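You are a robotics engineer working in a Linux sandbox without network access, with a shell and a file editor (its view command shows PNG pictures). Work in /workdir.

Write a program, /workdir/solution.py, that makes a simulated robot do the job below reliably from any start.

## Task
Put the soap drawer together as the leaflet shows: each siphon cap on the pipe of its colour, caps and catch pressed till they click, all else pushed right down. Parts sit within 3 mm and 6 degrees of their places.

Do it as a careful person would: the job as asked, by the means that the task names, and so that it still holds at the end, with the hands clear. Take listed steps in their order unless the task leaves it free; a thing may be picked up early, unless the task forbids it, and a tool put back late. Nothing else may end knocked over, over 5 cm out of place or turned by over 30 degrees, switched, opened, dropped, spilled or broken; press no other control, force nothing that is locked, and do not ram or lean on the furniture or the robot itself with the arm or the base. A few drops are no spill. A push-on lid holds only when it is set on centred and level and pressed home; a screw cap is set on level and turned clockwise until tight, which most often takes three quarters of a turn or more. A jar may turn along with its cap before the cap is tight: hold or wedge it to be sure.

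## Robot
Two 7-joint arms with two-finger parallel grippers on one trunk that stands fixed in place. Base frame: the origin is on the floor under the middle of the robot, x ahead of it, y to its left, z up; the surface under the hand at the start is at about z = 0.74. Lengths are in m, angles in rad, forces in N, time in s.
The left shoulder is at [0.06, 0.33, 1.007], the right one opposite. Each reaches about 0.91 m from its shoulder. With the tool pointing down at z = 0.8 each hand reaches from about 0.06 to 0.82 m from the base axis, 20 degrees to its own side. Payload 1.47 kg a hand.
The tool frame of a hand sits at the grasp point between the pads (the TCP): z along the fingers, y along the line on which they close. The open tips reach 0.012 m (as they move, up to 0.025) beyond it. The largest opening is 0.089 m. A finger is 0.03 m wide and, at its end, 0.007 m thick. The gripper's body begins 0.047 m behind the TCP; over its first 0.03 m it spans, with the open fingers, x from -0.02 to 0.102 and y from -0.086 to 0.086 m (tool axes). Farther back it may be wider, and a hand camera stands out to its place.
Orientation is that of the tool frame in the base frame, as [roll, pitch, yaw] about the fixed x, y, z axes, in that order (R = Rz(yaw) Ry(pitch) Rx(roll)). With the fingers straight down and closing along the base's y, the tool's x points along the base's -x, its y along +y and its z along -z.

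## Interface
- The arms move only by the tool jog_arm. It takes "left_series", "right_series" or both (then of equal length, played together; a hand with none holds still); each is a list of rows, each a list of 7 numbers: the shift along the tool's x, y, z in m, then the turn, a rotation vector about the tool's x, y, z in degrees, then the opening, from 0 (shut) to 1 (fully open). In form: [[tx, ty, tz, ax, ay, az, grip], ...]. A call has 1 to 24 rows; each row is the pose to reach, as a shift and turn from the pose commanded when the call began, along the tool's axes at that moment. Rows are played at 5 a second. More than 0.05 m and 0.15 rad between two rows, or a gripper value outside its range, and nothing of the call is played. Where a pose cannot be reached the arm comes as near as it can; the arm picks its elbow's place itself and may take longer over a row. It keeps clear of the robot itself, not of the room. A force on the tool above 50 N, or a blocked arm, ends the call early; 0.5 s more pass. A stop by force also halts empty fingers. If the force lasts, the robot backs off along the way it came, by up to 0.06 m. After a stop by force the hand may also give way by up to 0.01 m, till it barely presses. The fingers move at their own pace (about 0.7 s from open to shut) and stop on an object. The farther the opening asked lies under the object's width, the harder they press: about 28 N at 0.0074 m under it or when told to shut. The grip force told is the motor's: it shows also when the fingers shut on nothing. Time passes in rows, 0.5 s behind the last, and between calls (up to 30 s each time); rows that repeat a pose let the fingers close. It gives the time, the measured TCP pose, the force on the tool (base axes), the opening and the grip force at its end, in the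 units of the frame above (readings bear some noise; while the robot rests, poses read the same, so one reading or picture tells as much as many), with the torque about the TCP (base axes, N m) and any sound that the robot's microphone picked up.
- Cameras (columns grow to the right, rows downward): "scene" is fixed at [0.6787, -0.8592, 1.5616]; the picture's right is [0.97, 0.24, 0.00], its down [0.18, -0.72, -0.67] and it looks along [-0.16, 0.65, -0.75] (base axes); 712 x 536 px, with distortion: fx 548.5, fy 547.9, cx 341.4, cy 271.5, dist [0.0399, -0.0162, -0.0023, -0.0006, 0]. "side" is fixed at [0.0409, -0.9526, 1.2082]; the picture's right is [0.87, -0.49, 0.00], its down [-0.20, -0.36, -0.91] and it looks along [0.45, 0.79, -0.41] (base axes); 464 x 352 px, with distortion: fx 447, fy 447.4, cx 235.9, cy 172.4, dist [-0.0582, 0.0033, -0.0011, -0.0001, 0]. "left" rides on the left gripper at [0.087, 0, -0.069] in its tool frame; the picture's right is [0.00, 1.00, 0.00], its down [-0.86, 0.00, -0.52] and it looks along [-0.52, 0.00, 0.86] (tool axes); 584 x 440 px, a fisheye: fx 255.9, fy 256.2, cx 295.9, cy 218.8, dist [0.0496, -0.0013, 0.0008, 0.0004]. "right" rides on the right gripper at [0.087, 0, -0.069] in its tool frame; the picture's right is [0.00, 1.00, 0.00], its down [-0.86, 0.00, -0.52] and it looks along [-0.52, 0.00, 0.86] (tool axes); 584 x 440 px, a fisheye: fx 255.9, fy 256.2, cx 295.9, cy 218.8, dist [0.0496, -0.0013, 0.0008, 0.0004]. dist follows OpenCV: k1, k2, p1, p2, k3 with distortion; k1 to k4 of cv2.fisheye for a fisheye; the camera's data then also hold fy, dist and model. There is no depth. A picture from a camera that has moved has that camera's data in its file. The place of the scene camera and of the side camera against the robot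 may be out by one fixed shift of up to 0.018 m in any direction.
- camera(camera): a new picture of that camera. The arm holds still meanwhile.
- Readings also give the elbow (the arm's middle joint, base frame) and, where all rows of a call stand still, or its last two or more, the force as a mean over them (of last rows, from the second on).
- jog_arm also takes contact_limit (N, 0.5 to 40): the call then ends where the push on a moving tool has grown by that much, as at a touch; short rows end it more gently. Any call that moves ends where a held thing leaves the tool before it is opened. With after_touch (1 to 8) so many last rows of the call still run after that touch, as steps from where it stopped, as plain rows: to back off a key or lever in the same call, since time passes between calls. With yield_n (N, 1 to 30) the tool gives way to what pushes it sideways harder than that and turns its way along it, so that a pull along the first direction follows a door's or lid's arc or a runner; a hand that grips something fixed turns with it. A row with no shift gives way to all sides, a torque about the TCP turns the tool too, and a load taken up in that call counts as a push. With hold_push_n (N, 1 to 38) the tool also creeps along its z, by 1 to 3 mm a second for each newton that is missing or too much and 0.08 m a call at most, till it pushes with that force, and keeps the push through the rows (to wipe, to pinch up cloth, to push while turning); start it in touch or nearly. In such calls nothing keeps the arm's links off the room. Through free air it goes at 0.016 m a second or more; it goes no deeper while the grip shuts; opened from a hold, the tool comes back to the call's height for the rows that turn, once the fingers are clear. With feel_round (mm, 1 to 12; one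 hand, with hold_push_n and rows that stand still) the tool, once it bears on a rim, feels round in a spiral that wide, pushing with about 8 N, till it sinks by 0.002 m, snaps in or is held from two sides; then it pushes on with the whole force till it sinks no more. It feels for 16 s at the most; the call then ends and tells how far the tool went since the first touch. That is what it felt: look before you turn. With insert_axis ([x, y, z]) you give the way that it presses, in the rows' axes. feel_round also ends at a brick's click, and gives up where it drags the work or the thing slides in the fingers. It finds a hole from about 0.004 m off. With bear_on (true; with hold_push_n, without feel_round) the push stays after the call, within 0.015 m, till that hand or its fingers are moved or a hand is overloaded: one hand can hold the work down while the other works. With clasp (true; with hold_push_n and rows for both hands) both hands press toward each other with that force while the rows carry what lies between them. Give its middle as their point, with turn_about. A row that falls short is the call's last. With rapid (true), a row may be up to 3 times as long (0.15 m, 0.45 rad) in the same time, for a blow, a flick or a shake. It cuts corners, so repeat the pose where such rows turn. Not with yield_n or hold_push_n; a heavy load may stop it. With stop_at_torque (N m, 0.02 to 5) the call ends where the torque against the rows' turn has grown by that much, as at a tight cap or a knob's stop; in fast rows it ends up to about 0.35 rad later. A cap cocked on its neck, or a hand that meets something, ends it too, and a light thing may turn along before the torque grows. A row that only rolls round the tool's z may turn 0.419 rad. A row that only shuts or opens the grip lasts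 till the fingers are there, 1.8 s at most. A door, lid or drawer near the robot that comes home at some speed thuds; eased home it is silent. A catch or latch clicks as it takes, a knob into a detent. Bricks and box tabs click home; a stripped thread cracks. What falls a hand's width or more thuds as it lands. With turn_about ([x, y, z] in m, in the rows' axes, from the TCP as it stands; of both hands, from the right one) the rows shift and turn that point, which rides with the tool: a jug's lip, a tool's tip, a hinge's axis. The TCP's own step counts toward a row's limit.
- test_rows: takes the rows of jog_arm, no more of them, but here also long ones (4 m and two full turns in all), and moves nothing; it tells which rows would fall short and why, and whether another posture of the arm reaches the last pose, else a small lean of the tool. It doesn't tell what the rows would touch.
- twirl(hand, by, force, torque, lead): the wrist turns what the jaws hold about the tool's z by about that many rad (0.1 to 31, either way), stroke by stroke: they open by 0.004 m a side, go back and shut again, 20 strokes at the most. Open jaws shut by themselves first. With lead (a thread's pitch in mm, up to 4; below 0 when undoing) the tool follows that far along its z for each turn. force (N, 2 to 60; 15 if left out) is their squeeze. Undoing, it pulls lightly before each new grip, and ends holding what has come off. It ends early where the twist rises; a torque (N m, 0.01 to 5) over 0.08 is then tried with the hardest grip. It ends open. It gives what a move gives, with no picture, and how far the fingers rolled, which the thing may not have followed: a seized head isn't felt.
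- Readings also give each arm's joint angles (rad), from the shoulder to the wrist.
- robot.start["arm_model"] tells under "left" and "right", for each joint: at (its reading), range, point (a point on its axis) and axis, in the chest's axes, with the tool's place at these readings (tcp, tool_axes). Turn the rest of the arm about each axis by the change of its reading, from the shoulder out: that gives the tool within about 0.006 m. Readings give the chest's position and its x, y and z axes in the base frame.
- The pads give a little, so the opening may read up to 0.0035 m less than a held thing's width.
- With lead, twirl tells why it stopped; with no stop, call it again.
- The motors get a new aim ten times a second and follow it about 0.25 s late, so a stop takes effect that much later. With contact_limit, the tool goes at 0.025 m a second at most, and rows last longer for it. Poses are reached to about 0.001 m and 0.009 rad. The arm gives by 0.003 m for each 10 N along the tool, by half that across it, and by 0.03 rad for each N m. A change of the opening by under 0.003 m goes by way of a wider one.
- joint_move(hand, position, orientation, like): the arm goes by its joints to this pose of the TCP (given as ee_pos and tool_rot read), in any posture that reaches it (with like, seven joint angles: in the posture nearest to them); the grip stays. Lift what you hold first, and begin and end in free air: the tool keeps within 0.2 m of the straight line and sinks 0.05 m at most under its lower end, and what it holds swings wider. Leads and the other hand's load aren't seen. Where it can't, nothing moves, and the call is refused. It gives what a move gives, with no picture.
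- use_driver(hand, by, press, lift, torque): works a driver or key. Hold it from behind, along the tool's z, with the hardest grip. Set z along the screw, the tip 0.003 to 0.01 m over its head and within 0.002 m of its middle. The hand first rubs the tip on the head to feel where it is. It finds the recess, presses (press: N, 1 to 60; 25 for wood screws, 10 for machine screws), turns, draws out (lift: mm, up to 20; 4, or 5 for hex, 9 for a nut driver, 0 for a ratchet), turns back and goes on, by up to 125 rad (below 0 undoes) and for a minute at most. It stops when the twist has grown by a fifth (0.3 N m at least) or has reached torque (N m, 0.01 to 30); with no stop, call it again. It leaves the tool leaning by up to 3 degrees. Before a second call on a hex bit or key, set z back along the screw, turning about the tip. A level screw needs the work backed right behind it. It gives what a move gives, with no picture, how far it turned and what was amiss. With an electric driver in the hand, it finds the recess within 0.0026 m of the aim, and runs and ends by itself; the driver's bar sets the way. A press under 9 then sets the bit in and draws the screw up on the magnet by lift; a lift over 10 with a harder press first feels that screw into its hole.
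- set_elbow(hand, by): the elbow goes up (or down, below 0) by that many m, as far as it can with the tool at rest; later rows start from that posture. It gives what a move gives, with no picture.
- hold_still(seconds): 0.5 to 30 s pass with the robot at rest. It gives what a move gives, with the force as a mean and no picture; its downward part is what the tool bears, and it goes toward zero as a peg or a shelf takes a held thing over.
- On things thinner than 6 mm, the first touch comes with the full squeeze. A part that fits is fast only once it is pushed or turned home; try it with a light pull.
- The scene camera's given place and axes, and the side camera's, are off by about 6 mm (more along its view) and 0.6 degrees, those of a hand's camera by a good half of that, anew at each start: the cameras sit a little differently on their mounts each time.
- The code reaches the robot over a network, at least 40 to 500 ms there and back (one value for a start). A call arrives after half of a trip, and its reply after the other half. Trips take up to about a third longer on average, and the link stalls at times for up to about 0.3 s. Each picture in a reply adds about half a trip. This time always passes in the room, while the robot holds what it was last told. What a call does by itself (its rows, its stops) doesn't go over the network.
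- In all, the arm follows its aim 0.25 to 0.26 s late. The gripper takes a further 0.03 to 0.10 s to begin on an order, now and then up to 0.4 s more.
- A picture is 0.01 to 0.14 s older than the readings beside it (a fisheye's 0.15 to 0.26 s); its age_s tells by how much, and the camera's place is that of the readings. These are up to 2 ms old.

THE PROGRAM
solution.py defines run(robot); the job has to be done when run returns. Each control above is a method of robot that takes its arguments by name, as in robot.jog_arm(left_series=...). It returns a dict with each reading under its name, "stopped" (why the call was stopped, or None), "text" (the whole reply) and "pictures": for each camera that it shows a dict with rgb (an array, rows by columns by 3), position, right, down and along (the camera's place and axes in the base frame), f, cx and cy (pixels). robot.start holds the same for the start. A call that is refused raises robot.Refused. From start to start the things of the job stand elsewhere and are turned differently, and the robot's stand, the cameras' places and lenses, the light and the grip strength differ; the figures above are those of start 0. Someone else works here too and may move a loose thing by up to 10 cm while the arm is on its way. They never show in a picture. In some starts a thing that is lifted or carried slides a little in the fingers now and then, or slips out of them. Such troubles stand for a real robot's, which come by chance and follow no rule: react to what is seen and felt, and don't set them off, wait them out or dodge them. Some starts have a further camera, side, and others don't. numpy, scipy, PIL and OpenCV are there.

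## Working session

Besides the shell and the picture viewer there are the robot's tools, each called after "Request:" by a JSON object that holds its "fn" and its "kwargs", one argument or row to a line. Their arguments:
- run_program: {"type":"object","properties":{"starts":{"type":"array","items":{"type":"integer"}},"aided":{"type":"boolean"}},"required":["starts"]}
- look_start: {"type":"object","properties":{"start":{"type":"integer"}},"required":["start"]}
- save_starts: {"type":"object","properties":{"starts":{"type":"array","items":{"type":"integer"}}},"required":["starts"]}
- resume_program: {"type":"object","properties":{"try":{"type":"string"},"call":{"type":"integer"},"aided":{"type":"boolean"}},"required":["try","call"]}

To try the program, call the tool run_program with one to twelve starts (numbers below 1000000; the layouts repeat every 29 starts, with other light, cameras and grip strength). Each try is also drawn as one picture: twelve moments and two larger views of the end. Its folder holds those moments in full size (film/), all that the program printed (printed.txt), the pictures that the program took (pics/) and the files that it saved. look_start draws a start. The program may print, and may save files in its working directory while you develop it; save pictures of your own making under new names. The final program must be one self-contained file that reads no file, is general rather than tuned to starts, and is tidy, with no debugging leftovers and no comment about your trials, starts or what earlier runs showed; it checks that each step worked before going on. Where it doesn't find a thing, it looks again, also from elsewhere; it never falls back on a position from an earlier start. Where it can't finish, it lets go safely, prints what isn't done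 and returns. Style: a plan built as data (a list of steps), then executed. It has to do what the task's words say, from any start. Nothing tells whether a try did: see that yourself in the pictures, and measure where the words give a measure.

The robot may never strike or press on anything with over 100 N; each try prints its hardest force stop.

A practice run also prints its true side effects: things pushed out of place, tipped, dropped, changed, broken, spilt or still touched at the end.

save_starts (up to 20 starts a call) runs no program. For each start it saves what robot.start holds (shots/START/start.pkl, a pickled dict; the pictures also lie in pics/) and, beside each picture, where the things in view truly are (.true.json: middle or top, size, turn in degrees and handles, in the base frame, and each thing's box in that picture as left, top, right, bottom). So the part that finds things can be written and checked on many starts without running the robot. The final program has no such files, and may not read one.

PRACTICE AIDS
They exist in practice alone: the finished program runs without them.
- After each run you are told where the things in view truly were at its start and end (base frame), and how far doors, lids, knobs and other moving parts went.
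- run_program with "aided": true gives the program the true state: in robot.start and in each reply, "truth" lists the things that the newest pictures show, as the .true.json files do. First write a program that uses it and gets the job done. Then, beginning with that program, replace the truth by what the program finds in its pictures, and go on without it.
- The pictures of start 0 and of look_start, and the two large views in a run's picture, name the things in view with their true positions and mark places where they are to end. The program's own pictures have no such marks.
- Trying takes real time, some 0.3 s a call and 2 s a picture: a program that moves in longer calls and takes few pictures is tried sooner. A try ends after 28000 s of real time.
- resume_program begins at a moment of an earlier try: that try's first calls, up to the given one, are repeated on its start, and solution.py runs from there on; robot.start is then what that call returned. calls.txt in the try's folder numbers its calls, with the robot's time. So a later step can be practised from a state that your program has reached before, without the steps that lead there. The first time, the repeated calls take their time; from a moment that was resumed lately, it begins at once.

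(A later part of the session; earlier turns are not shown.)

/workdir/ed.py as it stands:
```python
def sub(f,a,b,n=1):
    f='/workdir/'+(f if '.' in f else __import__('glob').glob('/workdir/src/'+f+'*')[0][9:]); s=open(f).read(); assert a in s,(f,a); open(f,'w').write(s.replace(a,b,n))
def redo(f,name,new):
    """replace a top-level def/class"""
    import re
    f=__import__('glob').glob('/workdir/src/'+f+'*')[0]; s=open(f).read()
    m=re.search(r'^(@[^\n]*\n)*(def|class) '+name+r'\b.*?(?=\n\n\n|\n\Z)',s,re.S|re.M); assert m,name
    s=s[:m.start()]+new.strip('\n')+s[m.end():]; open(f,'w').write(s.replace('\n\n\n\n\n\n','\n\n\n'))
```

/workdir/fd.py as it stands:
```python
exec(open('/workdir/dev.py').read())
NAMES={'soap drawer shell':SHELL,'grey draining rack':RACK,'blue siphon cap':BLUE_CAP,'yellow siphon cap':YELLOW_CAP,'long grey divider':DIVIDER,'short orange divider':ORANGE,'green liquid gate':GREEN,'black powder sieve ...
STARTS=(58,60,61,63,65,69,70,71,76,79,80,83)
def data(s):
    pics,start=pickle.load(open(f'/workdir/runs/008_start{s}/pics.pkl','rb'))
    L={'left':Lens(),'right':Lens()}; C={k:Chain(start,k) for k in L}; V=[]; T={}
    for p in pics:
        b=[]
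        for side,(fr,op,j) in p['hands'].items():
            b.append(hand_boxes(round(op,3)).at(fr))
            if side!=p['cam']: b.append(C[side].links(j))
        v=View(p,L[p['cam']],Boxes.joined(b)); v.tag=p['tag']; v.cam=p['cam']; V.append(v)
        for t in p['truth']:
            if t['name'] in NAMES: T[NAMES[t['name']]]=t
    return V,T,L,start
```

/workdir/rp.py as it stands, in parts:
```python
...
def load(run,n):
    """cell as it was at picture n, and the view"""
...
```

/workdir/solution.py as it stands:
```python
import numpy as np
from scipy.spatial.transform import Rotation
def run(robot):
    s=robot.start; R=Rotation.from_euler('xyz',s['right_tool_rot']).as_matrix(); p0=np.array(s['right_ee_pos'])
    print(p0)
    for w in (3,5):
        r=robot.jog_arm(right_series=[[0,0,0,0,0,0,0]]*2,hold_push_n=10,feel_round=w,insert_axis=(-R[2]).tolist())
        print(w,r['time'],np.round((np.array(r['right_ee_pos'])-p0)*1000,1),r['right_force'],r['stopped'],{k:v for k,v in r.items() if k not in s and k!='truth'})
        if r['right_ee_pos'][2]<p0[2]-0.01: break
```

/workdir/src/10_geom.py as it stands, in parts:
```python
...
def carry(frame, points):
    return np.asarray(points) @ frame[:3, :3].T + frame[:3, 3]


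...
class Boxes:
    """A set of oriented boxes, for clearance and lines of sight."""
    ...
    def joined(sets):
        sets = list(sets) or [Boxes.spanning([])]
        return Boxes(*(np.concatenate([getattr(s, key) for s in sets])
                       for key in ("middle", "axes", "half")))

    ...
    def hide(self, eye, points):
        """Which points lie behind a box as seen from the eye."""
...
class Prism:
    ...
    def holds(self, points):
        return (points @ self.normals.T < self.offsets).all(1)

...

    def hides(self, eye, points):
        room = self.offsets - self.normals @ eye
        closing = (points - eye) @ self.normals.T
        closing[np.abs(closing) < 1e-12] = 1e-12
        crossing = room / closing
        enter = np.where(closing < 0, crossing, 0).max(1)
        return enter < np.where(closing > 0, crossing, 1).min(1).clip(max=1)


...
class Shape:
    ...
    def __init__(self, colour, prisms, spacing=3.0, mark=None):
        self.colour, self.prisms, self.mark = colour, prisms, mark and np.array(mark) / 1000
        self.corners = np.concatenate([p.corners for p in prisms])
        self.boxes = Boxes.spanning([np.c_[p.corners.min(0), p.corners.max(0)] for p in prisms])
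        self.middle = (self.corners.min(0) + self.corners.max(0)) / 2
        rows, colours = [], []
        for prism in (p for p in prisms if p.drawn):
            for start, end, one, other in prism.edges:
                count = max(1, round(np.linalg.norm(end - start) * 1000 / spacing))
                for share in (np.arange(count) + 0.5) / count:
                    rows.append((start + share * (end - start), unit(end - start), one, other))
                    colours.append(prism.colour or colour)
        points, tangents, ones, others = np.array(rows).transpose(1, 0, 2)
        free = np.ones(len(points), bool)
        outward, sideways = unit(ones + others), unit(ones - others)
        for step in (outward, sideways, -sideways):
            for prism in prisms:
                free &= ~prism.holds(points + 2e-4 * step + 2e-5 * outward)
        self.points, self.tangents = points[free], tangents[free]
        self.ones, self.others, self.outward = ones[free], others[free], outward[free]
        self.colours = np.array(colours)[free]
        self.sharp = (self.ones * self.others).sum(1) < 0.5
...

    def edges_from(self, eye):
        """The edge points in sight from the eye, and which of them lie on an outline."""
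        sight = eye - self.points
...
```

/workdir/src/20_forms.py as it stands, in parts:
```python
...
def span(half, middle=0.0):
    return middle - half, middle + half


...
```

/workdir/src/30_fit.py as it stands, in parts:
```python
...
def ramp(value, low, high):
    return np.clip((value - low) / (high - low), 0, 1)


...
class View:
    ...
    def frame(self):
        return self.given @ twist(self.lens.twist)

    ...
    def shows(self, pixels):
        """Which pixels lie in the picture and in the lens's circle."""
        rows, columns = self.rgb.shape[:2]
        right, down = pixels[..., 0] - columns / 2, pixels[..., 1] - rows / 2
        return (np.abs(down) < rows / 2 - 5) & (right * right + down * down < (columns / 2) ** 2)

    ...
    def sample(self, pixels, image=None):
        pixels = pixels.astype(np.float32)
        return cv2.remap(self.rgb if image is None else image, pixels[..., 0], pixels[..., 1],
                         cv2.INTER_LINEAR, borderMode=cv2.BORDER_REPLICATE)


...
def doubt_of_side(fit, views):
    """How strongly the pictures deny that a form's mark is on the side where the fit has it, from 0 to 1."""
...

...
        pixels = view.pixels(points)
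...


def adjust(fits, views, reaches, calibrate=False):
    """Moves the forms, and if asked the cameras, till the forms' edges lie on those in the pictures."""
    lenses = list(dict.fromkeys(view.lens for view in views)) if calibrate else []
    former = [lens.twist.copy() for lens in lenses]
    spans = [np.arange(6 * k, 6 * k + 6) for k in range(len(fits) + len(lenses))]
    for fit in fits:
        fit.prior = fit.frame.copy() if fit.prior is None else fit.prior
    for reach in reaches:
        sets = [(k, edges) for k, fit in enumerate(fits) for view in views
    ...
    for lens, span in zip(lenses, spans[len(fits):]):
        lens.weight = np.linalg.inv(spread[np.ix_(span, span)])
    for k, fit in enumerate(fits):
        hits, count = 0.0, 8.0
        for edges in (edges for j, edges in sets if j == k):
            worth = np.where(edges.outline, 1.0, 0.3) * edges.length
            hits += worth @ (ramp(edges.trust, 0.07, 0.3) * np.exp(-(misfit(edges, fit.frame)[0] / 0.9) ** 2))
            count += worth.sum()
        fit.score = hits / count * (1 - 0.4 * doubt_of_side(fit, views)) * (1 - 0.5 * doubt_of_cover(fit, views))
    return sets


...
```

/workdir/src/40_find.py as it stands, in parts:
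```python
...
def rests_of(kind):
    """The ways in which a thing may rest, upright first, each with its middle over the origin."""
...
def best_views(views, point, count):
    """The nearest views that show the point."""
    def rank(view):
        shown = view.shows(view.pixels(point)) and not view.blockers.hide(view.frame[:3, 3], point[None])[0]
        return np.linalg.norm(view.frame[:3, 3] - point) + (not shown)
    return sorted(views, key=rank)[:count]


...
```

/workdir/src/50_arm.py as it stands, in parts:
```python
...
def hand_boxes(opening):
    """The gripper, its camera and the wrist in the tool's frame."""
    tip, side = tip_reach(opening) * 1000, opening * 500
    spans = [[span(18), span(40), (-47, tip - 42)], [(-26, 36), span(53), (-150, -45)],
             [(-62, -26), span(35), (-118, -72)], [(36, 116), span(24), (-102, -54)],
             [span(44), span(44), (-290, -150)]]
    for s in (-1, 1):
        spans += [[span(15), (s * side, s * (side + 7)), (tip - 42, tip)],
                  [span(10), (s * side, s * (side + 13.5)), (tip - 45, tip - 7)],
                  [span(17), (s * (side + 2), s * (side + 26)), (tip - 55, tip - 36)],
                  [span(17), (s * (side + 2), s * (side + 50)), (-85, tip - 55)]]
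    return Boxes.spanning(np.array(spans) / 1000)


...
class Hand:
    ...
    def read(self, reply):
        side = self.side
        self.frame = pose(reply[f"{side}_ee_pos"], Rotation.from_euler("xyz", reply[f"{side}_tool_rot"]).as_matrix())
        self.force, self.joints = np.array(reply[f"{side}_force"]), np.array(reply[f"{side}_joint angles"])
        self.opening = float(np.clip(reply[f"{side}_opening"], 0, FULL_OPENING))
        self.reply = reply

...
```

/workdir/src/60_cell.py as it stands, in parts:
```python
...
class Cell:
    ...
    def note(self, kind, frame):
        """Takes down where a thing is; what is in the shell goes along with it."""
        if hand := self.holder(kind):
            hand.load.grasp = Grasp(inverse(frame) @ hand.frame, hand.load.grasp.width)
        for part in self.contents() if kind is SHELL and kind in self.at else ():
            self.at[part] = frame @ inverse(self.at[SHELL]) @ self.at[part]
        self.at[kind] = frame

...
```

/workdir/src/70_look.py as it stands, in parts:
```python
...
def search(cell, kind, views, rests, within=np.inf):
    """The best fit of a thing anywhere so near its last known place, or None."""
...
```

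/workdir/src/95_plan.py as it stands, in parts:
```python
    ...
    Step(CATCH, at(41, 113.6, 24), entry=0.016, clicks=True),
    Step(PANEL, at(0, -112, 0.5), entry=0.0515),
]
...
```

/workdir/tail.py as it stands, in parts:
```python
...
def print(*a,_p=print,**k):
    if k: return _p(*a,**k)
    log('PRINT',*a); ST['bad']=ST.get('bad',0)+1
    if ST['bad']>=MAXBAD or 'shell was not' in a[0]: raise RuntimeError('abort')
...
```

Request:
{"fn": "resume_program", "kwargs": {
  "try": "012_start137",
  "call": 564
}}

```text
start 137: the program ran to its end; ended at 1000 s after 1 calls; force stops 0; side effects: sd front is still touched; picture: runs/013_start137/film.png
truly, at the start (base frame, m): soap drawer shell middle [0.617, -0.01, 0.766], turned 75.0 degrees; long grey divider middle [0.827, 0.286, 0.747], turned -112.0 degrees; short orange divider middle [0.528, 0.242, 0.772], turned -88.0 degrees; green liquid gate middle [0.608, 0.245, 0.77], turned -88.0 degrees; purple gel cup middle [0.835, -0.032, 0.758], turned -20.0 degrees; black powder sieve middle [0.772, -0.223, 0.76], turned 153.0 degrees; teal softener cover middle [0.571, -0.321, 0.754], turned 26.0 degrees; white front panel middle [0.703, -0.455, 0.774], turned 12.0 degrees; blue siphon cap middle [0.579, -0.2, 0.756], turned 169.0 degrees; yellow siphon cap middle [0.692, -0.191, 0.756], turned -162.0 degrees; red release catch middle [0.68, 0.322, 0.754], turned -89.0 degrees; grey draining rack middle [0.615, 0.211, 0.752], turned -88.0 degrees
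truly, at the end (base frame, m): soap drawer shell middle [0.626, -0.009, 0.766], turned 75.0 degrees; long grey divider middle [0.635, -0.006, 0.768], turned 75.0 degrees; short orange divider middle [0.644, 0.028, 0.768], turned 75.0 degrees; green liquid gate middle [0.58, -0.034, 0.766], turned -105.0 degrees; purple gel cup middle [0.663, -0.056, 0.762], turned 75.0 degrees; black powder sieve middle [0.553, -0.026, 0.764], turned -104.0 degrees; teal softener cover middle [0.693, 0.016, 0.794], turned 75.0 degrees; white front panel middle [0.741, -0.039, 0.775], turned 75.0 degrees; blue siphon cap middle [0.671, 0.021, 0.768], turned 153.0 degrees; yellow siphon cap middle [0.586, 0.043, 0.768], turned -178.0 degrees; red release catch middle [0.534, 0.057, 0.779], turned 75.0 degrees; soap drawer leaflet middle [1.006, -0.072, 0.873], turned -83.0 degrees; grey draining rack middle [0.614, 0.211, 0.752], turned -88.0 degrees
[ 0.7323 -0.0635  0.8735]
3 999.8 [  3.1  -1.2 -50.7] [-1.0, 0.4, 0.4] stopped in row 2 (right hand): it sank and bears again, or is held from two sides; the commanded pose is now the measured one {'left_mean force': [0.03, 0.09, 0.14], 'right_mean force': [-0.16, 0.02, 4.19], 'the right tool went since the first touch': [0.0034, -0.0011, -0.0506], 'stopped in row 2 (right hand)': 'it sank and bears again, or is held from two sides; the commanded pose is now the measured one'}
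```

```bash
cd /workdir
python - <<'E'
from ed import *
sub('50',"[span(10), (s * side, s * (side + 13.5)), (tip - 45, tip - 11)]","[span(10), (s * side, s * (side + 13.5)), (tip - 45, tip - 7)]")
sub('95','at(0, -111.5, 0.5)','at(0, -112, 0.5)')
# surface samples
sub('10','''        self.sharp = (self.ones * self.others).sum(1) < 0.5
''','''        self.sharp = (self.ones * self.others).sum(1) < 0.5
        axes = [np.linspace(low + 5e-4, high - 5e-4, 2 + int((high - low) / 0.003))
                for low, high in zip(self.corners.min(0), self.corners.max(0))]
        self.filling = np.concatenate([prism.filling() for prism in prisms])
''')
sub('10','''        axes = [np.linspace(low + 5e-4, high - 5e-4, 2 + int((high - low) / 0.003))
                for low, high in zip(self.corners.min(0), self.corners.max(0))]
''','')
sub('10','''    def hides(self, eye, points):''','''    def filling(self):
        """Points some 3 mm apart all through it."""
        lines = [np.linspace(low, high, 2 * int((high - low) / 0.003) + 3)[1::2]
                 for low, high in zip(self.corners.min(0), self.corners.max(0))]
        points = np.stack(np.meshgrid(*lines), -1).reshape(-1, 3)
        return points[self.holds(points)]

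    def hides(self, eye, points):''')
sub('30','''def adjust(fits''','''def doubt_of_cover(fit, views):
    """How strongly the pictures show bare table where the fit has a white thing, from 0 to 1."""
    filling, bare = fit.shape.filling, [np.zeros(1)]
    points = carry(fit.frame, filling[np.random.default_rng(0).integers(len(filling), size=120)])
    for view in views if fit.shape.colour == "white" else ():
        pixels = view.pixels(points)
        shown = view.shows(pixels) & ~Boxes.joined([view.blockers, fit.blockers]).hide(view.frame[:3, 3], points)
        bare.append(view.sample(pixels[None], view.tint("table"))[0][shown])
    return ramp(np.concatenate(bare).mean(), 0.06, 0.25)


def adjust(fits''')
sub('30','(1 - 0.4 * doubt_of_side(fit, views))','(1 - 0.4 * doubt_of_side(fit, views)) * (1 - 0.5 * doubt_of_cover(fit, views))')
E
cat > t5.py <<'E'
# replay take_stock's searches on all dumped runs
exec(open('/workdir/rp.py').read())
def stock(run):
    L=[load(run,n) for n in range(1,18)]; c=L[16][0]; V=[v for _,v in L[:8]]; T={}
    for cc,_ in L[:16]: T.update(cc.truth)
    for (cc,v) in L[:8]: v.lens=c.hands[v.tag[0]=='r'].lens
    c.at={SHELL:c.at[SHELL]}; return c,V,T
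if __name__=='__main__':
  for run in sys.argv[1:]:
    c,V,T=stock(run); out=[]; t0=time.time()
    for kind in (RACK, PANEL, BLUE_CAP, YELLOW_CAP, SIEVE, CUP, COVER, CATCH, ORANGE, GREEN, DIVIDER):
        fit=search(c,kind,V,rests_of(kind)[:3 if kind in (CATCH, DIVIDER) else 1])
        if fit is None: out.append(kind.name+' NONE'); continue
        c.note(kind,fit.frame); e=np.linalg.norm(carry(fit.frame,kind.shape.middle)-T[kind]['centre'])*1000 if kind in T else -1
        if e>5 or fit.score<0.3 or kind.shape.colour=='white': out.append('%s %.2f e%.0f d%.2f'%(kind.name.split()[-1],fit.score,e,doubt_of_cover(fit,best_views(V,fit.frame[:3,3],4))))
    print(run,'%.0fs'%(time.time()-t0),' | '.join(out),flush=True)
E
(python t5.py 012_start118 012_start119 012_start123 012_start127 012_start128 012_start134 > /tmp/a.txt 2>&1 &) ; python t5.py 012_start137 012_start141 011_start87 011_start95 011_start103 011_start109; sleep 5; cat /tmp/a.txt
```

```text
012_start137 35s rack 0.36 e3 d0.00 | panel 0.73 e2 d0.00 | divider 0.49 e5 d0.00 | divider 0.53 e1 d0.00
012_start141 34s rack 0.37 e3 d0.00 | panel 0.70 e2 d0.00 | divider 0.59 e5 d0.00
011_start87 37s rack 0.37 e1 d0.00 | panel 0.49 e2 d0.04 | divider 0.50 e2 d0.00
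011_start95 37s rack 0.41 e2 d0.00 | panel 0.45 e3 d0.00 | divider 0.58 e8 d0.00 | divider 0.53 e5 d0.00
011_start103 31s rack 0.37 e2 d0.00 | panel 0.45 e0 d0.00 | divider 0.22 e37 d0.00 | gate 0.51 e6 d0.00 | divider 0.48 e2 d0.00
011_start109 27s rack 0.31 e0 d0.00 | panel 0.50 e2 d0.00 | gate 0.38 e7 d0.00 | divider 0.34 e3 d0.00
012_start118 34s rack 0.43 e4 d0.00 | panel 0.51 e1 d0.00 | cup 0.42 e6 d0.00 | divider 0.36 e11 d0.00 | divider 0.55 e1 d0.00
012_start119 32s rack 0.36 e0 d0.00 | panel 0.75 e1 d0.00 | divider 0.30 e41 d0.40
012_start123 32s rack 0.43 e2 d0.00 | panel 0.58 e1 d0.02 | divider 0.40 e3 d0.00
012_start127 38s rack 0.33 e1 d0.00 | panel 0.53 e3 d0.00 | cover 0.47 e5 d0.00 | divider 0.45 e4 d0.00
012_start128 29s rack 0.41 e1 d0.00 | panel 0.68 e0 d0.00 | divider 0.62 e2 d0.00
012_start134 28s rack 0.37 e2 d0.00 | panel 0.65 e0 d0.00 | divider 0.36 e7 d0.00 | divider 0.49 e2 d0.00
```

```bash
cd /workdir; ls; wc -l src/*; cat build.sh; cat tail.py; cat L; cat ed.py; cat rp.py
```

```text
L
a.py
base.py
build.sh
cal004L.pkl
cal004R.pkl
collect.py
dev.py
ed.py
exp.py
fd.py
fitheld.py
found58.pkl
found60.pkl
found61.pkl
found63.pkl
found65.pkl
found69.pkl
found70.pkl
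found71.pkl
found76.pkl
found79.pkl
found80.pkl
found83.pkl
grid.py
held.py
kin.py
m1.py
m2.py
m3.py
mock.py
o1.txt
o2.txt
pics
rp.py
runs
shots
solution.py
src
start0
t.py
t1.py
t2.py
t3.py
t4.py
t5.py
t6.py
tail.py
v
viz.py
   15 src/00_head.py
  235 src/10_geom.py
  114 src/20_forms.py
  276 src/30_fit.py
  163 src/40_find.py
  197 src/50_arm.py
  189 src/60_cell.py
  187 src/70_look.py
  213 src/80_grasp.py
  177 src/90_act.py
  138 src/95_plan.py
 1904 total
#!/bin/sh
cd /workdir; cat src/[0-9]*.py > solution.py
[ "$1" = dev ] && cat tail.py >> solution.py
python -c "compile(open('solution.py').read(),'s','exec')" && wc -l solution.py


# ================= dev harness =================
import pickle, time, traceback, sys
LOG=open('log.txt','w'); np.set_printoptions(precision=2,suppress=True,linewidth=200)
NAMES={'soap drawer shell':SHELL,'grey draining rack':RACK,'blue siphon cap':BLUE_CAP,'yellow siphon cap':YELLOW_CAP,'long grey divider':DIVIDER,'short orange divider':ORANGE,'green liquid gate':GREEN,'black powder sieve':SIEVE,'purple gel cup':CUP,'teal softener cover':COVER,'red release catch':CATCH,'white front panel':PANEL}
ST=dict(t=0,n=0,depth=0,cell=None,pic=0,truth={})
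def log(*a): print('%4d %5.0f'%(ST['n'],ST['t']),' '*ST['depth'],*a,file=LOG,flush=True)
def brief(x):
    if isinstance(x,Kind): return x.name
    if isinstance(x,Hand): return x.side
    if isinstance(x,Step): return x.kind.name
    if isinstance(x,Stand): return '[%s w%.0f o%.0f t%.0f c%.2f]'%(x.hand.side[0],x.grasp.width*1000,x.opening*1000,np.degrees(np.arccos(min(1,-x.tool[2,2]))),x.cost)
    if isinstance(x,(bool,np.bool_,str,type(None))): return str(x)
    if isinstance(x,float): return '%.4g'%x
    return ''
def fr(F): return '%s r%s'%(np.round(F[:3,3]*1000,1),np.round(np.degrees(turn_of(F[:3,:3])),1))
def traced(name,after=None):
    f=globals()[name]
    def g(*a,**k):
        log(name,*filter(None,map(brief,a))); ST['depth']+=1
        try: r=f(*a,**k)
        except Trouble as e: log('TROUBLE',e); raise
        finally: ST['depth']-=1
        if after: after(r,*a)
        return r
    globals()[name]=g
def state(c):
    return dict(n=ST['n'],at={k.name:F for k,F in c.at.items()},fitted=[k.name for k in c.fitted],hands={h.side:dict(frame=h.frame,opening=h.opening,joints=h.joints,lens=(h.lens.twist,h.lens.weight,h.lens.cast),camera=h.camera,load=h.load and (h.load.kind.name,h.load.grasp.frame,h.load.grasp.width)) for h in c.hands},ground=c.ground and (c.ground.inland.astype(np.float32),vars(c.ground.back_row)))
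class Spy:
    def __init__(s,r): s.r=r; s.start=r.start; s.Refused=r.Refused
    def __getattr__(s,name):
        def call(**k):
            rep=getattr(s.r,name)(**k); ST['n']+=1; ST['t']=rep.get('time',ST['t'])
            for t in rep.get('truth') or []:
                if t['name'] in NAMES: ST['truth'][NAMES[t['name']]]=t
            odd={q:v for q,v in rep.items() if q not in s.start and q not in ('truth','every row is in reach') and 'mean' not in q and 'joints allow' not in q and q!='taken' and 'stopped in' not in q}
            if (rep['stopped'] and 'as much as was asked' not in rep['stopped'] or odd) and name!='test_rows': log('~',name,str(rep['stopped'])[:120],str(odd)[:120])
            if name=='test_rows' and odd: log('~ short',str(odd)[:140])
            if name=='camera':
                ST['pic']+=1; pickle.dump((rep['pictures'][k['camera']],k['camera'],state(ST['cell']),rep.get('truth')),open('p%03d.pkl'%ST['pic'],'wb'))
            return rep
        return call
_picture=picture
def picture(cell,hand):
    v=_picture(cell,hand); v.tag='%s%d'%(hand.side[0],ST['pic']); return v
_refit=refit
def refit(cell,kind,views,frames):
    f=_refit(cell,kind,views,frames); k=int(np.argmin([gap(f.frame,F)[1] for F in frames])); t=ST['truth'].get(kind)
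    log('refit',kind.name,','.join(v.tag for v in views),'%.2f'%f.score,'alt%d'%k*bool(k),'d',np.round((f.frame-frames[k])[:3,3]*1000,1),'%.1fdeg'%np.degrees(gap(f.frame,frames[k])[1]),*(['err',np.round(1000*(carry(f.frame,kind.shape.middle)-t['centre']))] if t else [])); return f
_adjust=adjust
def adjust(fits,*a,**k):
    r=_adjust(fits,*a,**k); ST.setdefault('scores',[]).append(round(float(fits[0].score),2)); return r
_gauge=regauge
def regauge(cell,hand,views,*a):
    ST['scores']=[]; r=_gauge(cell,hand,views,*a); t=ST['truth'].get(hand.load.kind)
    log('gauge',','.join(v.tag for v in views),'%.2f'%r.score,ST['scores'][:6],max(ST['scores']),fr(inverse(hand.frame)@r.frame@hand.load.grasp.frame),*(['err',np.round(1000*(carry(r.frame,r.shape.middle)-t['centre']))] if t else [])); return r
_search=search
def search(cell,kind,*a):
    f=_search(cell,kind,*a); t=ST['truth'].get(kind)
    if f is None or f.score<0.3 or kind is DIVIDER or len(a)>2 or (t and np.linalg.norm(carry(f.frame,kind.shape.middle)-t['centre'])>0.005): log('search',kind.name,f and ('%.2f'%f.score,fr(f.frame)),t and t['centre'])
    return f
_feel=Hand.feel
def feel(h,target,limit,*a):
    r=_feel(h,target,limit,*a); log('feel',limit,r,'left',np.round((h.frame-target)[:3,3]*1000,1),'F',h.force,*(['z%.1f'%((h.held()[2,3]-TABLE)*1000)] if h.load else [])); return r
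Hand.feel=feel
_open=Hand.set_opening
def set_opening(h,o): _open(h,o); log('opening %.1f -> %.1f'%(o*1000,h.opening*1000),'F',h.force)
Hand.set_opening=set_opening
for n in ('take_stock','locate','seize','put_down','hand_over','slide','press','unwind','survey','stand_clear'): traced(n)
traced('insert',lambda r,*a: log('clicked',r))
traced('inspect',lambda r,c,s: log('=> seen',bool(r),'off',fr(inverse(c.at[SHELL]@s.place)@c.at[s.kind]),np.array(misplacement(c,s))*[1000,1000,57.3]))
traced('carry_out',lambda r,c,s: log('==== DONE' if r else '==== FAILED',s[0].kind.name))
_Cell=Cell
def Cell(r): ST['cell']=_Cell(r); return ST['cell']
_run=run
def print(*a,_p=print,**k):
    if k: return _p(*a,**k)
    log('PRINT',*a); ST['bad']=ST.get('bad',0)+1
    if ST['bad']>=MAXBAD or 'shell was not' in a[0]: raise RuntimeError('abort')
MAXBAD=5
_push=Hand.push
def push(h,f,*a):
    _push(h,f,*a); log('push',f,'F',h.force,'tool',np.round(h.frame[:3,3]*1000,1),*(['z%.1f'%((h.held()[2,3]-TABLE)*1000)] if h.load else []))
Hand.push=push
def run(robot):
    pickle.dump(dict(robot.start),open('start.pkl','wb'))
    try: _run(Spy(robot))
    except RuntimeError: log('ABORT')
    except Exception: log(traceback.format_exc()); sys.stdout.write(traceback.format_exc()[-300:])
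    pickle.dump(state(ST['cell']),open('end.pkl','wb')); log('cpu',time.process_time())
#!/bin/sh
grep -v -E "PRINT" /workdir/runs/$1/log.txt | tail -n +${2:-1} | head -${3:-60} | cut -c1-170
def sub(f,a,b,n=1):
    f='/workdir/'+(f if '.' in f else __import__('glob').glob('/workdir/src/'+f+'*')[0][9:]); s=open(f).read(); assert a in s,(f,a); open(f,'w').write(s.replace(a,b,n))
def redo(f,name,new):
    """replace a top-level def/class"""
    import re
    f=__import__('glob').glob('/workdir/src/'+f+'*')[0]; s=open(f).read()
    m=re.search(r'^(@[^\n]*\n)*(def|class) '+name+r'\b.*?(?=\n\n\n|\n\Z)',s,re.S|re.M); assert m,name
    s=s[:m.start()]+new.strip('\n')+s[m.end():]; open(f,'w').write(s.replace('\n\n\n\n\n\n','\n\n\n'))
exec(open('/workdir/fd.py').read())
import sys
BY={k.name:k for k in NAMES.values()}
def load(run,n):
    """cell as it was at picture n, and the view"""
    d=glob.glob(f'/workdir/runs/{run}')[0]
    class R: start=pickle.load(open(d+'/start.pkl','rb'))
    p,side,st,truth=pickle.load(open(d+'/p%03d.pkl'%n,'rb'))
    c=Cell(R); c.at={BY[k]:F for k,F in st['at'].items()}; c.fitted=[BY[k] for k in st['fitted']]; c.truth={NAMES[t['name']]:t for t in truth or [] if t['name'] in NAMES}
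    for h in c.hands:
        s=st['hands'][h.side]; h.frame,h.opening,h.joints,h.camera=s['frame'],s['opening'],s['joints'],s['camera']; h.asked=h.opening
        h.lens.twist,h.lens.weight,h.lens.cast=s['lens']
        if s['load']: h.load=Load(BY[s['load'][0]],Grasp(s['load'][1],s['load'][2]))
    if st['ground']:
        g=Ground.__new__(Ground); g.grid=plane_grid(WORK_AREA,TABLE,0.005); g.inland=st['ground'][0]; g.back_row=Boxes(**st['ground'][1]); c.ground=g
    h=c.hands[side=='right']; R.camera=lambda camera:{'pictures':{camera:p}}
    v=picture(c,h); v.tag=side[0]+str(n); v.raw=p; return c,v
def crop(v,kind,F,size=(380,330),pad=25,blockers=None,reach=2):
    """overlay: green = edge found near the model, red = not"""
    pts=v.pixels(carry(F,kind.shape.corners)); lo=np.maximum(pts.min(0)-pad,0).astype(int); hi=np.minimum(pts.max(0)+pad,v.rgb.shape[1::-1]).astype(int)
    if (hi-lo).min()<4: return np.zeros((10,10,3),np.uint8)
    sc=min(size[0]/(hi-lo)[0],size[1]/(hi-lo)[1]); M=np.array([[sc,0,-lo[0]*sc],[0,sc,-lo[1]*sc]],float)
    im=cv2.warpAffine((v.rgb*255).astype(np.uint8),M,tuple(((hi-lo)*sc).astype(int).tolist()),flags=cv2.INTER_CUBIC)
    e=find_edges(v,kind.shape,F,blockers or Boxes.joined([]),reach)
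    if e:
        good=ramp(e.trust,0.07,0.3)*np.exp(-(misfit(e,F)[0]/0.9)**2)
        for u,g,o in zip((v.pixels(carry(F,e.points))-lo)*sc,good,e.outline): cv2.circle(im,(int(u[0]*16),int(u[1]*16)),20 if o else 12,(0,255,0) if g>0.4 else (255,0,0),-1,cv2.LINE_AA,4)
    return im
def strip(run,ns,kind,fn='v/a.png',n=4,**k):
    ims=[]
    for i in ns:
        c,v=load(run,i); ims.append(crop(v,kind,c.where(kind),blockers=c.screens(kind),**k))
    sheet(ims,n,fn,list(ns))
```

```bash
cd /workdir; cat src/00_head* src/10_geom* src/20_forms*
```

```text
"""Puts the soap drawer together as its leaflet shows, with two arms and their hand cameras.

Every thing on the table is known by its form. Its place is found by fitting that form to the
hand cameras' pictures; grasps, viewpoints and paths are then chosen by reach and clearance.
"""

import contextlib
import functools
import itertools
from dataclasses import dataclass

import cv2
import numpy as np
from scipy.ndimage import map_coordinates, maximum_filter1d, minimum_filter1d
from scipy.spatial.transform import Rotation

# ---------------------------------------------------------------- geometry

X, Y, Z = np.eye(3)


def unit(v):
    v = np.asarray(v, float)
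    return v / (np.linalg.norm(v, axis=-1, keepdims=True) + 1e-12)


def turn(rotvec):
    return cv2.Rodrigues(np.asarray(rotvec, float))[0]


def turn_of(matrix):
    return Rotation.from_matrix(matrix).as_rotvec()


def pose(position=(0, 0, 0), rotation=None):
    frame = np.eye(4)
    frame[:3, 3] = position
    if rotation is not None:
        frame[:3, :3] = rotation
    return frame


def inverse(frame):
    back = frame[:3, :3].T
    return pose(-back @ frame[:3, 3], back)


def carry(frame, points):
    return np.asarray(points) @ frame[:3, :3].T + frame[:3, 3]


def shifted(frame, shift):
    return pose(frame[:3, 3] + shift, frame[:3, :3])


def twist(six):
    return pose(six[:3], turn(six[3:]))


def twist_of(frame):
    return np.r_[frame[:3, 3], turn_of(frame[:3, :3])]


def gap(a, b):
    """Distance and angle between two frames."""
    cosine = (np.trace(a[:3, :3].T @ b[:3, :3]) - 1) / 2
    return np.linalg.norm(a[:3, 3] - b[:3, 3]), np.arccos(np.clip(cosine, -1, 1))


def between(a, b, share):
    swing = turn_of(a[:3, :3].T @ b[:3, :3])
    return pose(a[:3, 3] + share * (b[:3, 3] - a[:3, 3]), a[:3, :3] @ turn(share * swing))


def wrapped(angle):
    return (angle + np.pi) % (2 * np.pi) - np.pi


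def swing_between(one, other):
    """The shortest turn that takes one direction to another."""
    axis = np.cross(one, other)
    return unit(axis + 1e-9 * np.cross(one, X + 0.1 * Y)) * np.arctan2(np.linalg.norm(axis), one @ other)


def roll_between(a, b):
    """The turn about z that is left once a's z has swung onto b's."""
    left = (turn(swing_between(a[:3, 2], b[:3, 2])) @ a[:3, :3]).T @ b[:3, :3]
    return np.arctan2(left[1, 0], left[0, 0])


def standing(x, y, z, heading):
    return pose((x, y, z), turn(heading * Z))


class Boxes:
    """A set of oriented boxes, for clearance and lines of sight."""

    def __init__(self, middle, axes, half):
        self.middle, self.axes, self.half = middle, axes, half

    @staticmethod
    def spanning(spans):
        spans = np.asarray(spans, float).reshape(-1, 3, 2)
        return Boxes(spans.mean(2), np.tile(np.eye(3), (len(spans), 1, 1)),
                     np.abs(spans[:, :, 1] - spans[:, :, 0]) / 2)

    @staticmethod
    def joined(sets):
        sets = list(sets) or [Boxes.spanning([])]
        return Boxes(*(np.concatenate([getattr(s, key) for s in sets])
                       for key in ("middle", "axes", "half")))

    def at(self, frame):
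        return Boxes(carry(frame, self.middle), frame[:3, :3] @ self.axes, self.half)

    def grown(self, by):
        return Boxes(self.middle, self.axes, self.half + by)

    def lowest(self):
        return (self.middle[:, 2] - (np.abs(self.axes[:, 2]) * self.half).sum(1)).min()

    def clearance(self, other, far=0.03):
        """Least gap to the other set by separating axes, at most `far`; below 0 they overlap."""
        apart = other.middle[None] - self.middle[:, None]
        mine = np.einsum("aij,aj->ai", np.abs(self.axes), self.half)
        theirs = np.einsum("aij,aj->ai", np.abs(other.axes), other.half)
        a, b = np.nonzero((np.abs(apart) < mine[:, None] + theirs[None] + far).all(2))
        if not len(a):
            return far
        u, v = self.axes[a].transpose(0, 2, 1), other.axes[b].transpose(0, 2, 1)
        crossed = np.cross(u[:, :, None], v[:, None]).reshape(-1, 9, 3)
        lines = unit(np.concatenate([u, v, crossed + 1e-7 * u[:, :1]], 1))
        reach = np.abs(lines @ apart[a, b][:, :, None])
        reach -= np.abs(lines @ self.axes[a]) @ self.half[a][:, :, None]
        reach -= np.abs(lines @ other.axes[b]) @ other.half[b][:, :, None]
        return min(far, reach.max(1).min())

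    def hide(self, eye, points):
        """Which points lie behind a box as seen from the eye."""
        start = np.einsum("bi,bij->jb", eye - self.middle, self.axes).astype(np.float32)[..., None]
        way = (self.axes.transpose(2, 0, 1) @ (points - eye).T).astype(np.float32) + np.float32(1e-12)
        middle, spread = -start / way, self.half.T.astype(np.float32)[..., None] / np.abs(way)
        enter, leave = (middle - spread).max(0), (middle + spread).min(0)
        return ((enter < leave) & (enter > 0) & (enter < 1)).any(0)


class Prism:
    """A convex outline drawn out along one axis (given in mm)."""

    def __init__(self, outline, axis, low, high, colour=None, drawn=True):
        flat = np.asarray(outline, float) / 1000
        if cv2.contourArea((flat * 1000).astype(np.float32), True) < 0:
            flat = flat[::-1]
        along = np.eye(3)[axis]
        ring = flat @ np.roll(np.eye(3), -axis - 1, 0)[:2]
        low, high = sorted((low / 1000, high / 1000))
        sides = unit(np.cross(np.roll(ring, -1, 0) - ring, along))
        self.colour, self.drawn = colour, drawn
        self.corners = np.concatenate([ring + low * along, ring + high * along])
        self.normals = np.concatenate([sides, [-along, along]])
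        self.offsets = np.r_[(sides * ring).sum(1), -low, high]
        self.edges = []
        for k, (here, ahead) in enumerate(zip(ring, np.roll(ring, -1, 0))):
            self.edges += [(here + low * along, ahead + low * along, sides[k], -along),
                           (here + high * along, ahead + high * along, sides[k], along),
                           (here + low * along, here + high * along, sides[k], sides[k - 1])]

    def holds(self, points):
        return (points @ self.normals.T < self.offsets).all(1)

    def filling(self):
        """Points some 3 mm apart all through it."""
        lines = [np.linspace(low, high, 2 * int((high - low) / 0.003) + 3)[1::2]
                 for low, high in zip(self.corners.min(0), self.corners.max(0))]
        points = np.stack(np.meshgrid(*lines), -1).reshape(-1, 3)
        return points[self.holds(points)]

    def hides(self, eye, points):
        room = self.offsets - self.normals @ eye
        closing = (points - eye) @ self.normals.T
        closing[np.abs(closing) < 1e-12] = 1e-12
        crossing = room / closing
        enter = np.where(closing < 0, crossing, 0).max(1)
        return enter < np.where(closing > 0, crossing, 1).min(1).clip(max=1)


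def block(x, y, z, **more):
    return Prism([(x[0], y[0]), (x[1], y[0]), (x[1], y[1]), (x[0], y[1])], 2, *z, **more)


def rounded(x, y, radius, steps=3):
    """The outline of a rectangle with round corners."""
    centres = [(x[1] - radius, y[1] - radius), (x[0] + radius, y[1] - radius),
               (x[0] + radius, y[0] + radius), (x[1] - radius, y[0] + radius)]
    return [(cx + radius * np.cos(a), cy + radius * np.sin(a))
            for k, (cx, cy) in enumerate(centres)
            for a in (k + np.arange(steps + 1) / steps) * np.pi / 2]


def drum(centre, radius, z, **more):
    angles = np.arange(24) * np.pi / 12
    return Prism(np.add(centre, radius * np.c_[np.cos(angles), np.sin(angles)]), 2, *z, **more)


def plate(length, height, chamfer):
    """The outline of an upright plate whose lower corners are cut off."""
    return [(-length / 2, height), (-length / 2, chamfer), (chamfer - length / 2, 0),
            (length / 2 - chamfer, 0), (length / 2, chamfer), (length / 2, height)]


class Shape:
    """A thing's form: its prisms, points along its outer edges, and boxes round the prisms.

    A mark tells its front (toward -y) from its back: three dark points on the front and two plain ones."""

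    def __init__(self, colour, prisms, spacing=3.0, mark=None):
        self.colour, self.prisms, self.mark = colour, prisms, mark and np.array(mark) / 1000
        self.corners = np.concatenate([p.corners for p in prisms])
        self.boxes = Boxes.spanning([np.c_[p.corners.min(0), p.corners.max(0)] for p in prisms])
        self.middle = (self.corners.min(0) + self.corners.max(0)) / 2
        rows, colours = [], []
        for prism in (p for p in prisms if p.drawn):
            for start, end, one, other in prism.edges:
                count = max(1, round(np.linalg.norm(end - start) * 1000 / spacing))
                for share in (np.arange(count) + 0.5) / count:
                    rows.append((start + share * (end - start), unit(end - start), one, other))
                    colours.append(prism.colour or colour)
        points, tangents, ones, others = np.array(rows).transpose(1, 0, 2)
        free = np.ones(len(points), bool)
        outward, sideways = unit(ones + others), unit(ones - others)
        for step in (outward, sideways, -sideways):
            for prism in prisms:
                free &= ~prism.holds(points + 2e-4 * step + 2e-5 * outward)
        self.points, self.tangents = points[free], tangents[free]
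        self.ones, self.others, self.outward = ones[free], others[free], outward[free]
        self.colours = np.array(colours)[free]
        self.sharp = (self.ones * self.others).sum(1) < 0.5
        self.filling = np.concatenate([prism.filling() for prism in prisms])

    def edges_from(self, eye):
        """The edge points in sight from the eye, and which of them lie on an outline."""
        sight = eye - self.points
        one, other = (self.ones * sight).sum(1) > 0, (self.others * sight).sum(1) > 0
        outline = one != other
        seen = np.nonzero(outline | (one & other & self.sharp))[0]
        probes = self.points[seen] + 4e-4 * self.outward[seen]
        hidden = np.zeros(len(seen), bool)
        for prism in self.prisms:
            hidden |= prism.hides(eye, probes)
        return seen[~hidden], outline[seen[~hidden]]

# ---------------------------------------------------------------- the things (sizes in mm)

TABLE = 0.74
TABLE_TINT = np.array([0.86, 1.0, 1.07])
WORK_AREA = ((0.2, 1.06), (-0.72, 0.66))
HUES = {"red": (359, 10, 0.55), "orange": (21, 11, 0.5), "yellow": (48, 14, 0.5), "green": (112, 30, 0.24),
        "teal": (170, 12, 0.3), "blue": (221, 13, 0.42), "purple": (277, 25, 0.4)}


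def span(half, middle=0.0):
    return middle - half, middle + half


def collar(x, y, z, wall):
    """Four walls round the opening x by y."""
    wide, long = (x[0] - wall[0], x[1] + wall[0]), (y[0] - wall[1], y[1] + wall[1])
    return [block((wide[0], x[0]), long, z), block((x[1], wide[1]), long, z),
            block(wide, (long[0], y[0]), z), block(wide, (y[1], long[1]), z)]


@dataclass(frozen=True)
class Pinch:
    """Two faces that the pads can take: their axis and distance, points midway between them, and how far
    past such a point the finger tips may go. With no width it is a spot to press with the shut fingers."""
    axis: int
    width: float
    points: tuple
    depths: tuple = (0,)


@dataclass(eq=False)
class Kind:
    """A thing's form, its pinches, how many turns about its upright look alike, and whether it stands."""
    name: str
    shape: Shape
    pinches: tuple = ()
    fold: int = 1
    stands: bool = True

    def alike(self, frame):
        return [frame @ standing(0, 0, 0, 2 * np.pi * k / self.fold) for k in range(self.fold)]


def press_spots(*points):
    return Pinch(0, 0, points), Pinch(1, 0, points)


def cap(colour):
    return Kind(f"{colour} cap", Shape(colour, [drum((0, 0), 10, (0, 27.7)), drum((0, 0), 12, (27.7, 31.6))], 2),
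                (Pinch(0, 24, ((0, 0, 29.6),), (12, 8)), Pinch(0, 20, ((0, 0, 8),), (6,)),
                 Pinch(0, 0, ((0, 0, 31.6),))), fold=12)


def short_plate(name, colour, length, height):
    top, aside = height - 9, length / 2 - 10
    return Kind(name, Shape(colour, [Prism(plate(length, height, 4), 0, -1.5, 1.5)], 2),
                (Pinch(0, 3, ((0, 0, top), (0, 8, top), (0, aside, top), (0, aside, 9)), (8, 4)),
                 Pinch(2, height, ((0, 0, height / 2), (0, aside - 4, height / 2)), (6, 0.5)),
                 Pinch(1, length, ((0, 0, 12),), (6, 0.5)), *press_spots((0, 0, height))), fold=2, stands=False)


SHELL = Kind("shell", Shape("white", [
    *collar(span(75.1), span(102.1), (0, 52), (2.8, 2.8)), block(span(83.8), (-104.9, -102.1), (0, 52)),
    *collar(span(8.5, 41), (110, 117.3), (14, 40), (6.3, 3.7)), block(span(14.8, 41), (105, 107), (14, 40)),
    *collar(span(23.5, -36), span(30.5, -40), (3, 11), (3, 3)),
    block((78, 82.1), (-85, 105), (27, 31)), block((-82.1, -78), (-85, 105), (27, 31)),
    drum((41, -28), 10.5, (3, 12), colour="blue"), drum((41, -28), 5.7, (3, 31.4)),
    drum((41, 60), 10.5, (3, 12), colour="yellow"), drum((41, 60), 5.7, (3, 31.4)),
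    block(span(77.5), span(104.5), (0, 3.5), drawn=False),
    block(span(6, 5), (96, 102), (3, 51), drawn=False), block(span(6, 5), (-102, -96), (3, 51), drawn=False),
    block((69, 75), span(6), (3, 51), drawn=False), block((-75, -69), span(6, 45.3), (3, 51), drawn=False)]),
    (Pinch(0, 3, tuple((x, y, 45) for y in (20, -25, -60, 75) for x in (-76.5, 76.5)), (8,)),
     Pinch(1, 3, tuple((x, y, 45) for x in (-20, -40, 35) for y in (-103.5, 103.5)), (8,))))
RACK = Kind("rack", Shape("white", [
    block(span(85), span(125), (0, 8)), *collar(span(8.6, -34), span(3.6, 80), (8, 24), (5.4, 5.9)),
    *(block(span(2.5, x), span(12, y), (8, 24)) for x in (50.5, 60.5) for y in (-72, 72)),
    *(block(span(20, -34), span(2.5, y), (8, 24)) for y in (-90, -80, -10, 0))]))
BLUE_CAP, YELLOW_CAP = cap("blue"), cap("yellow")
DIVIDER = Kind("long grey divider", Shape("white", [
    Prism(plate(202, 48, 4), 0, -1.5, 1.5),
    *(block((1.5, 7.5), span(1.5, y), (0, 47)) for y in (-3.5, 3.5)),
    *(block((-7.5, -1.5), span(1.5, y), (0, 47)) for y in (41.8, 48.8))], 2),
    (Pinch(0, 3, tuple((0, y, 39) for y in (22.6, -24, -45, 70)), (9, 5)),
     Pinch(2, 48, tuple((0, y, 24) for y in sorted(range(-75, 76, 15), key=abs)), (7, 4, 2)),
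     Pinch(1, 10, tuple((x, y, z) for z in (24, 12, 36) for x, y in ((4.5, 0), (-4.5, 45.3))), (2.5,)),
     *press_spots((0, 22, 48), (0, -22, 48))), stands=False)
ORANGE = short_plate("orange divider", "orange", 67.7, 47.8)
GREEN = short_plate("green gate", "green", 77.7, 43.8)
SIEVE = Kind("black sieve", Shape("black", [
    block(span(38), span(21.5), (7.8, 11)), block(span(15.2), span(2.3), (11, 40)),
    block((34.5, 38), span(21.5), (0, 8)), block((-38, -34.5), span(21.5), (0, 8))], 2),
    (Pinch(1, 4.6, ((0, 0, 32),), (11, 6)), Pinch(0, 30.4, ((0, 0, 30),), (11,)),
     Pinch(1, 43, ((0, 0, 9.5), (24, 0, 9.5)), (6,)), Pinch(0, 76, ((0, 0, 6),), (4,)), *press_spots((0, 0, 40))), fold=2)
CUP = Kind("purple cup", Shape("purple", [Prism(rounded(span(22.7), span(29.6), 3.6), 2, 0.5, 35.7)], 2),
           (Pinch(1, 60, ((0, 0, 29), (0, 0, 18), (0, 0, 7)), (10,)),
            Pinch(0, 46, ((0, 0, 29), (0, 0, 18), (0, 0, 7)), (10,)),
            *press_spots((20, 0, 35.7), (0, 27, 35.7))), fold=2)
COVER = Kind("teal cover", Shape("teal", [
    Prism(rounded(span(37.1), span(51.1), 3.4), 2, 12, 14.9), drum((0, -18), 18, (14.9, 29)),
    block((30, 32.7), span(45.2), (0, 12)), block((-32.7, -30), span(45.2), (0, 12))], 2),
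    (Pinch(0, 36, ((0, -18, 24),), (7, 4)), Pinch(1, 36, ((0, -18, 24),), (7, 4)),
     Pinch(0, 74, ((0, 0, 13.5), (0, 30, 13.5)), (7,)), *press_spots((0, -3, 29))))
CATCH = Kind("red catch", Shape("red", [
    block(span(14), span(7), (16, 27.6)), block(span(8.1), span(2.7), (0, 16))], 1.5),
    (Pinch(0, 28, ((0, 0, 22), (0, 9.5, 22), (0, -9.5, 22), (0, 13, 22), (0, -13, 22)), (4, 1)),
     Pinch(1, 14.5, ((0, 0, 22), (8, 0, 22)), (5, 2)), Pinch(1, 5.5, ((0, 0, 5),), (5,)),
     *press_spots((0, 3, 27.6), (0, 11, 27.6))), fold=2)
PANEL = Kind("white front panel", Shape("white", [
    Prism(rounded(span(6), (0, 68), 2.5), 0, -90.6, 90.6), block(span(47), (-10.5, -6), (30, 34), drawn=False),
    block((79.3, 90.5), (6, 13.5), (0, 56.5)), block((-90.5, -79.3), (6, 13.5), (0, 56.5))],
    mark=[(x, -6, 18) for x in (-30, 0, 30, -60, 60)]),
    (Pinch(1, 12, tuple((x, 0, 61) for x in (0, -25, 25)), (7, 5)),
     Pinch(2, 68, tuple((x, 0, 34) for x in (0, -30, 30, -60, 60)), (6, 3)), *press_spots((0, 0, 68))))
```

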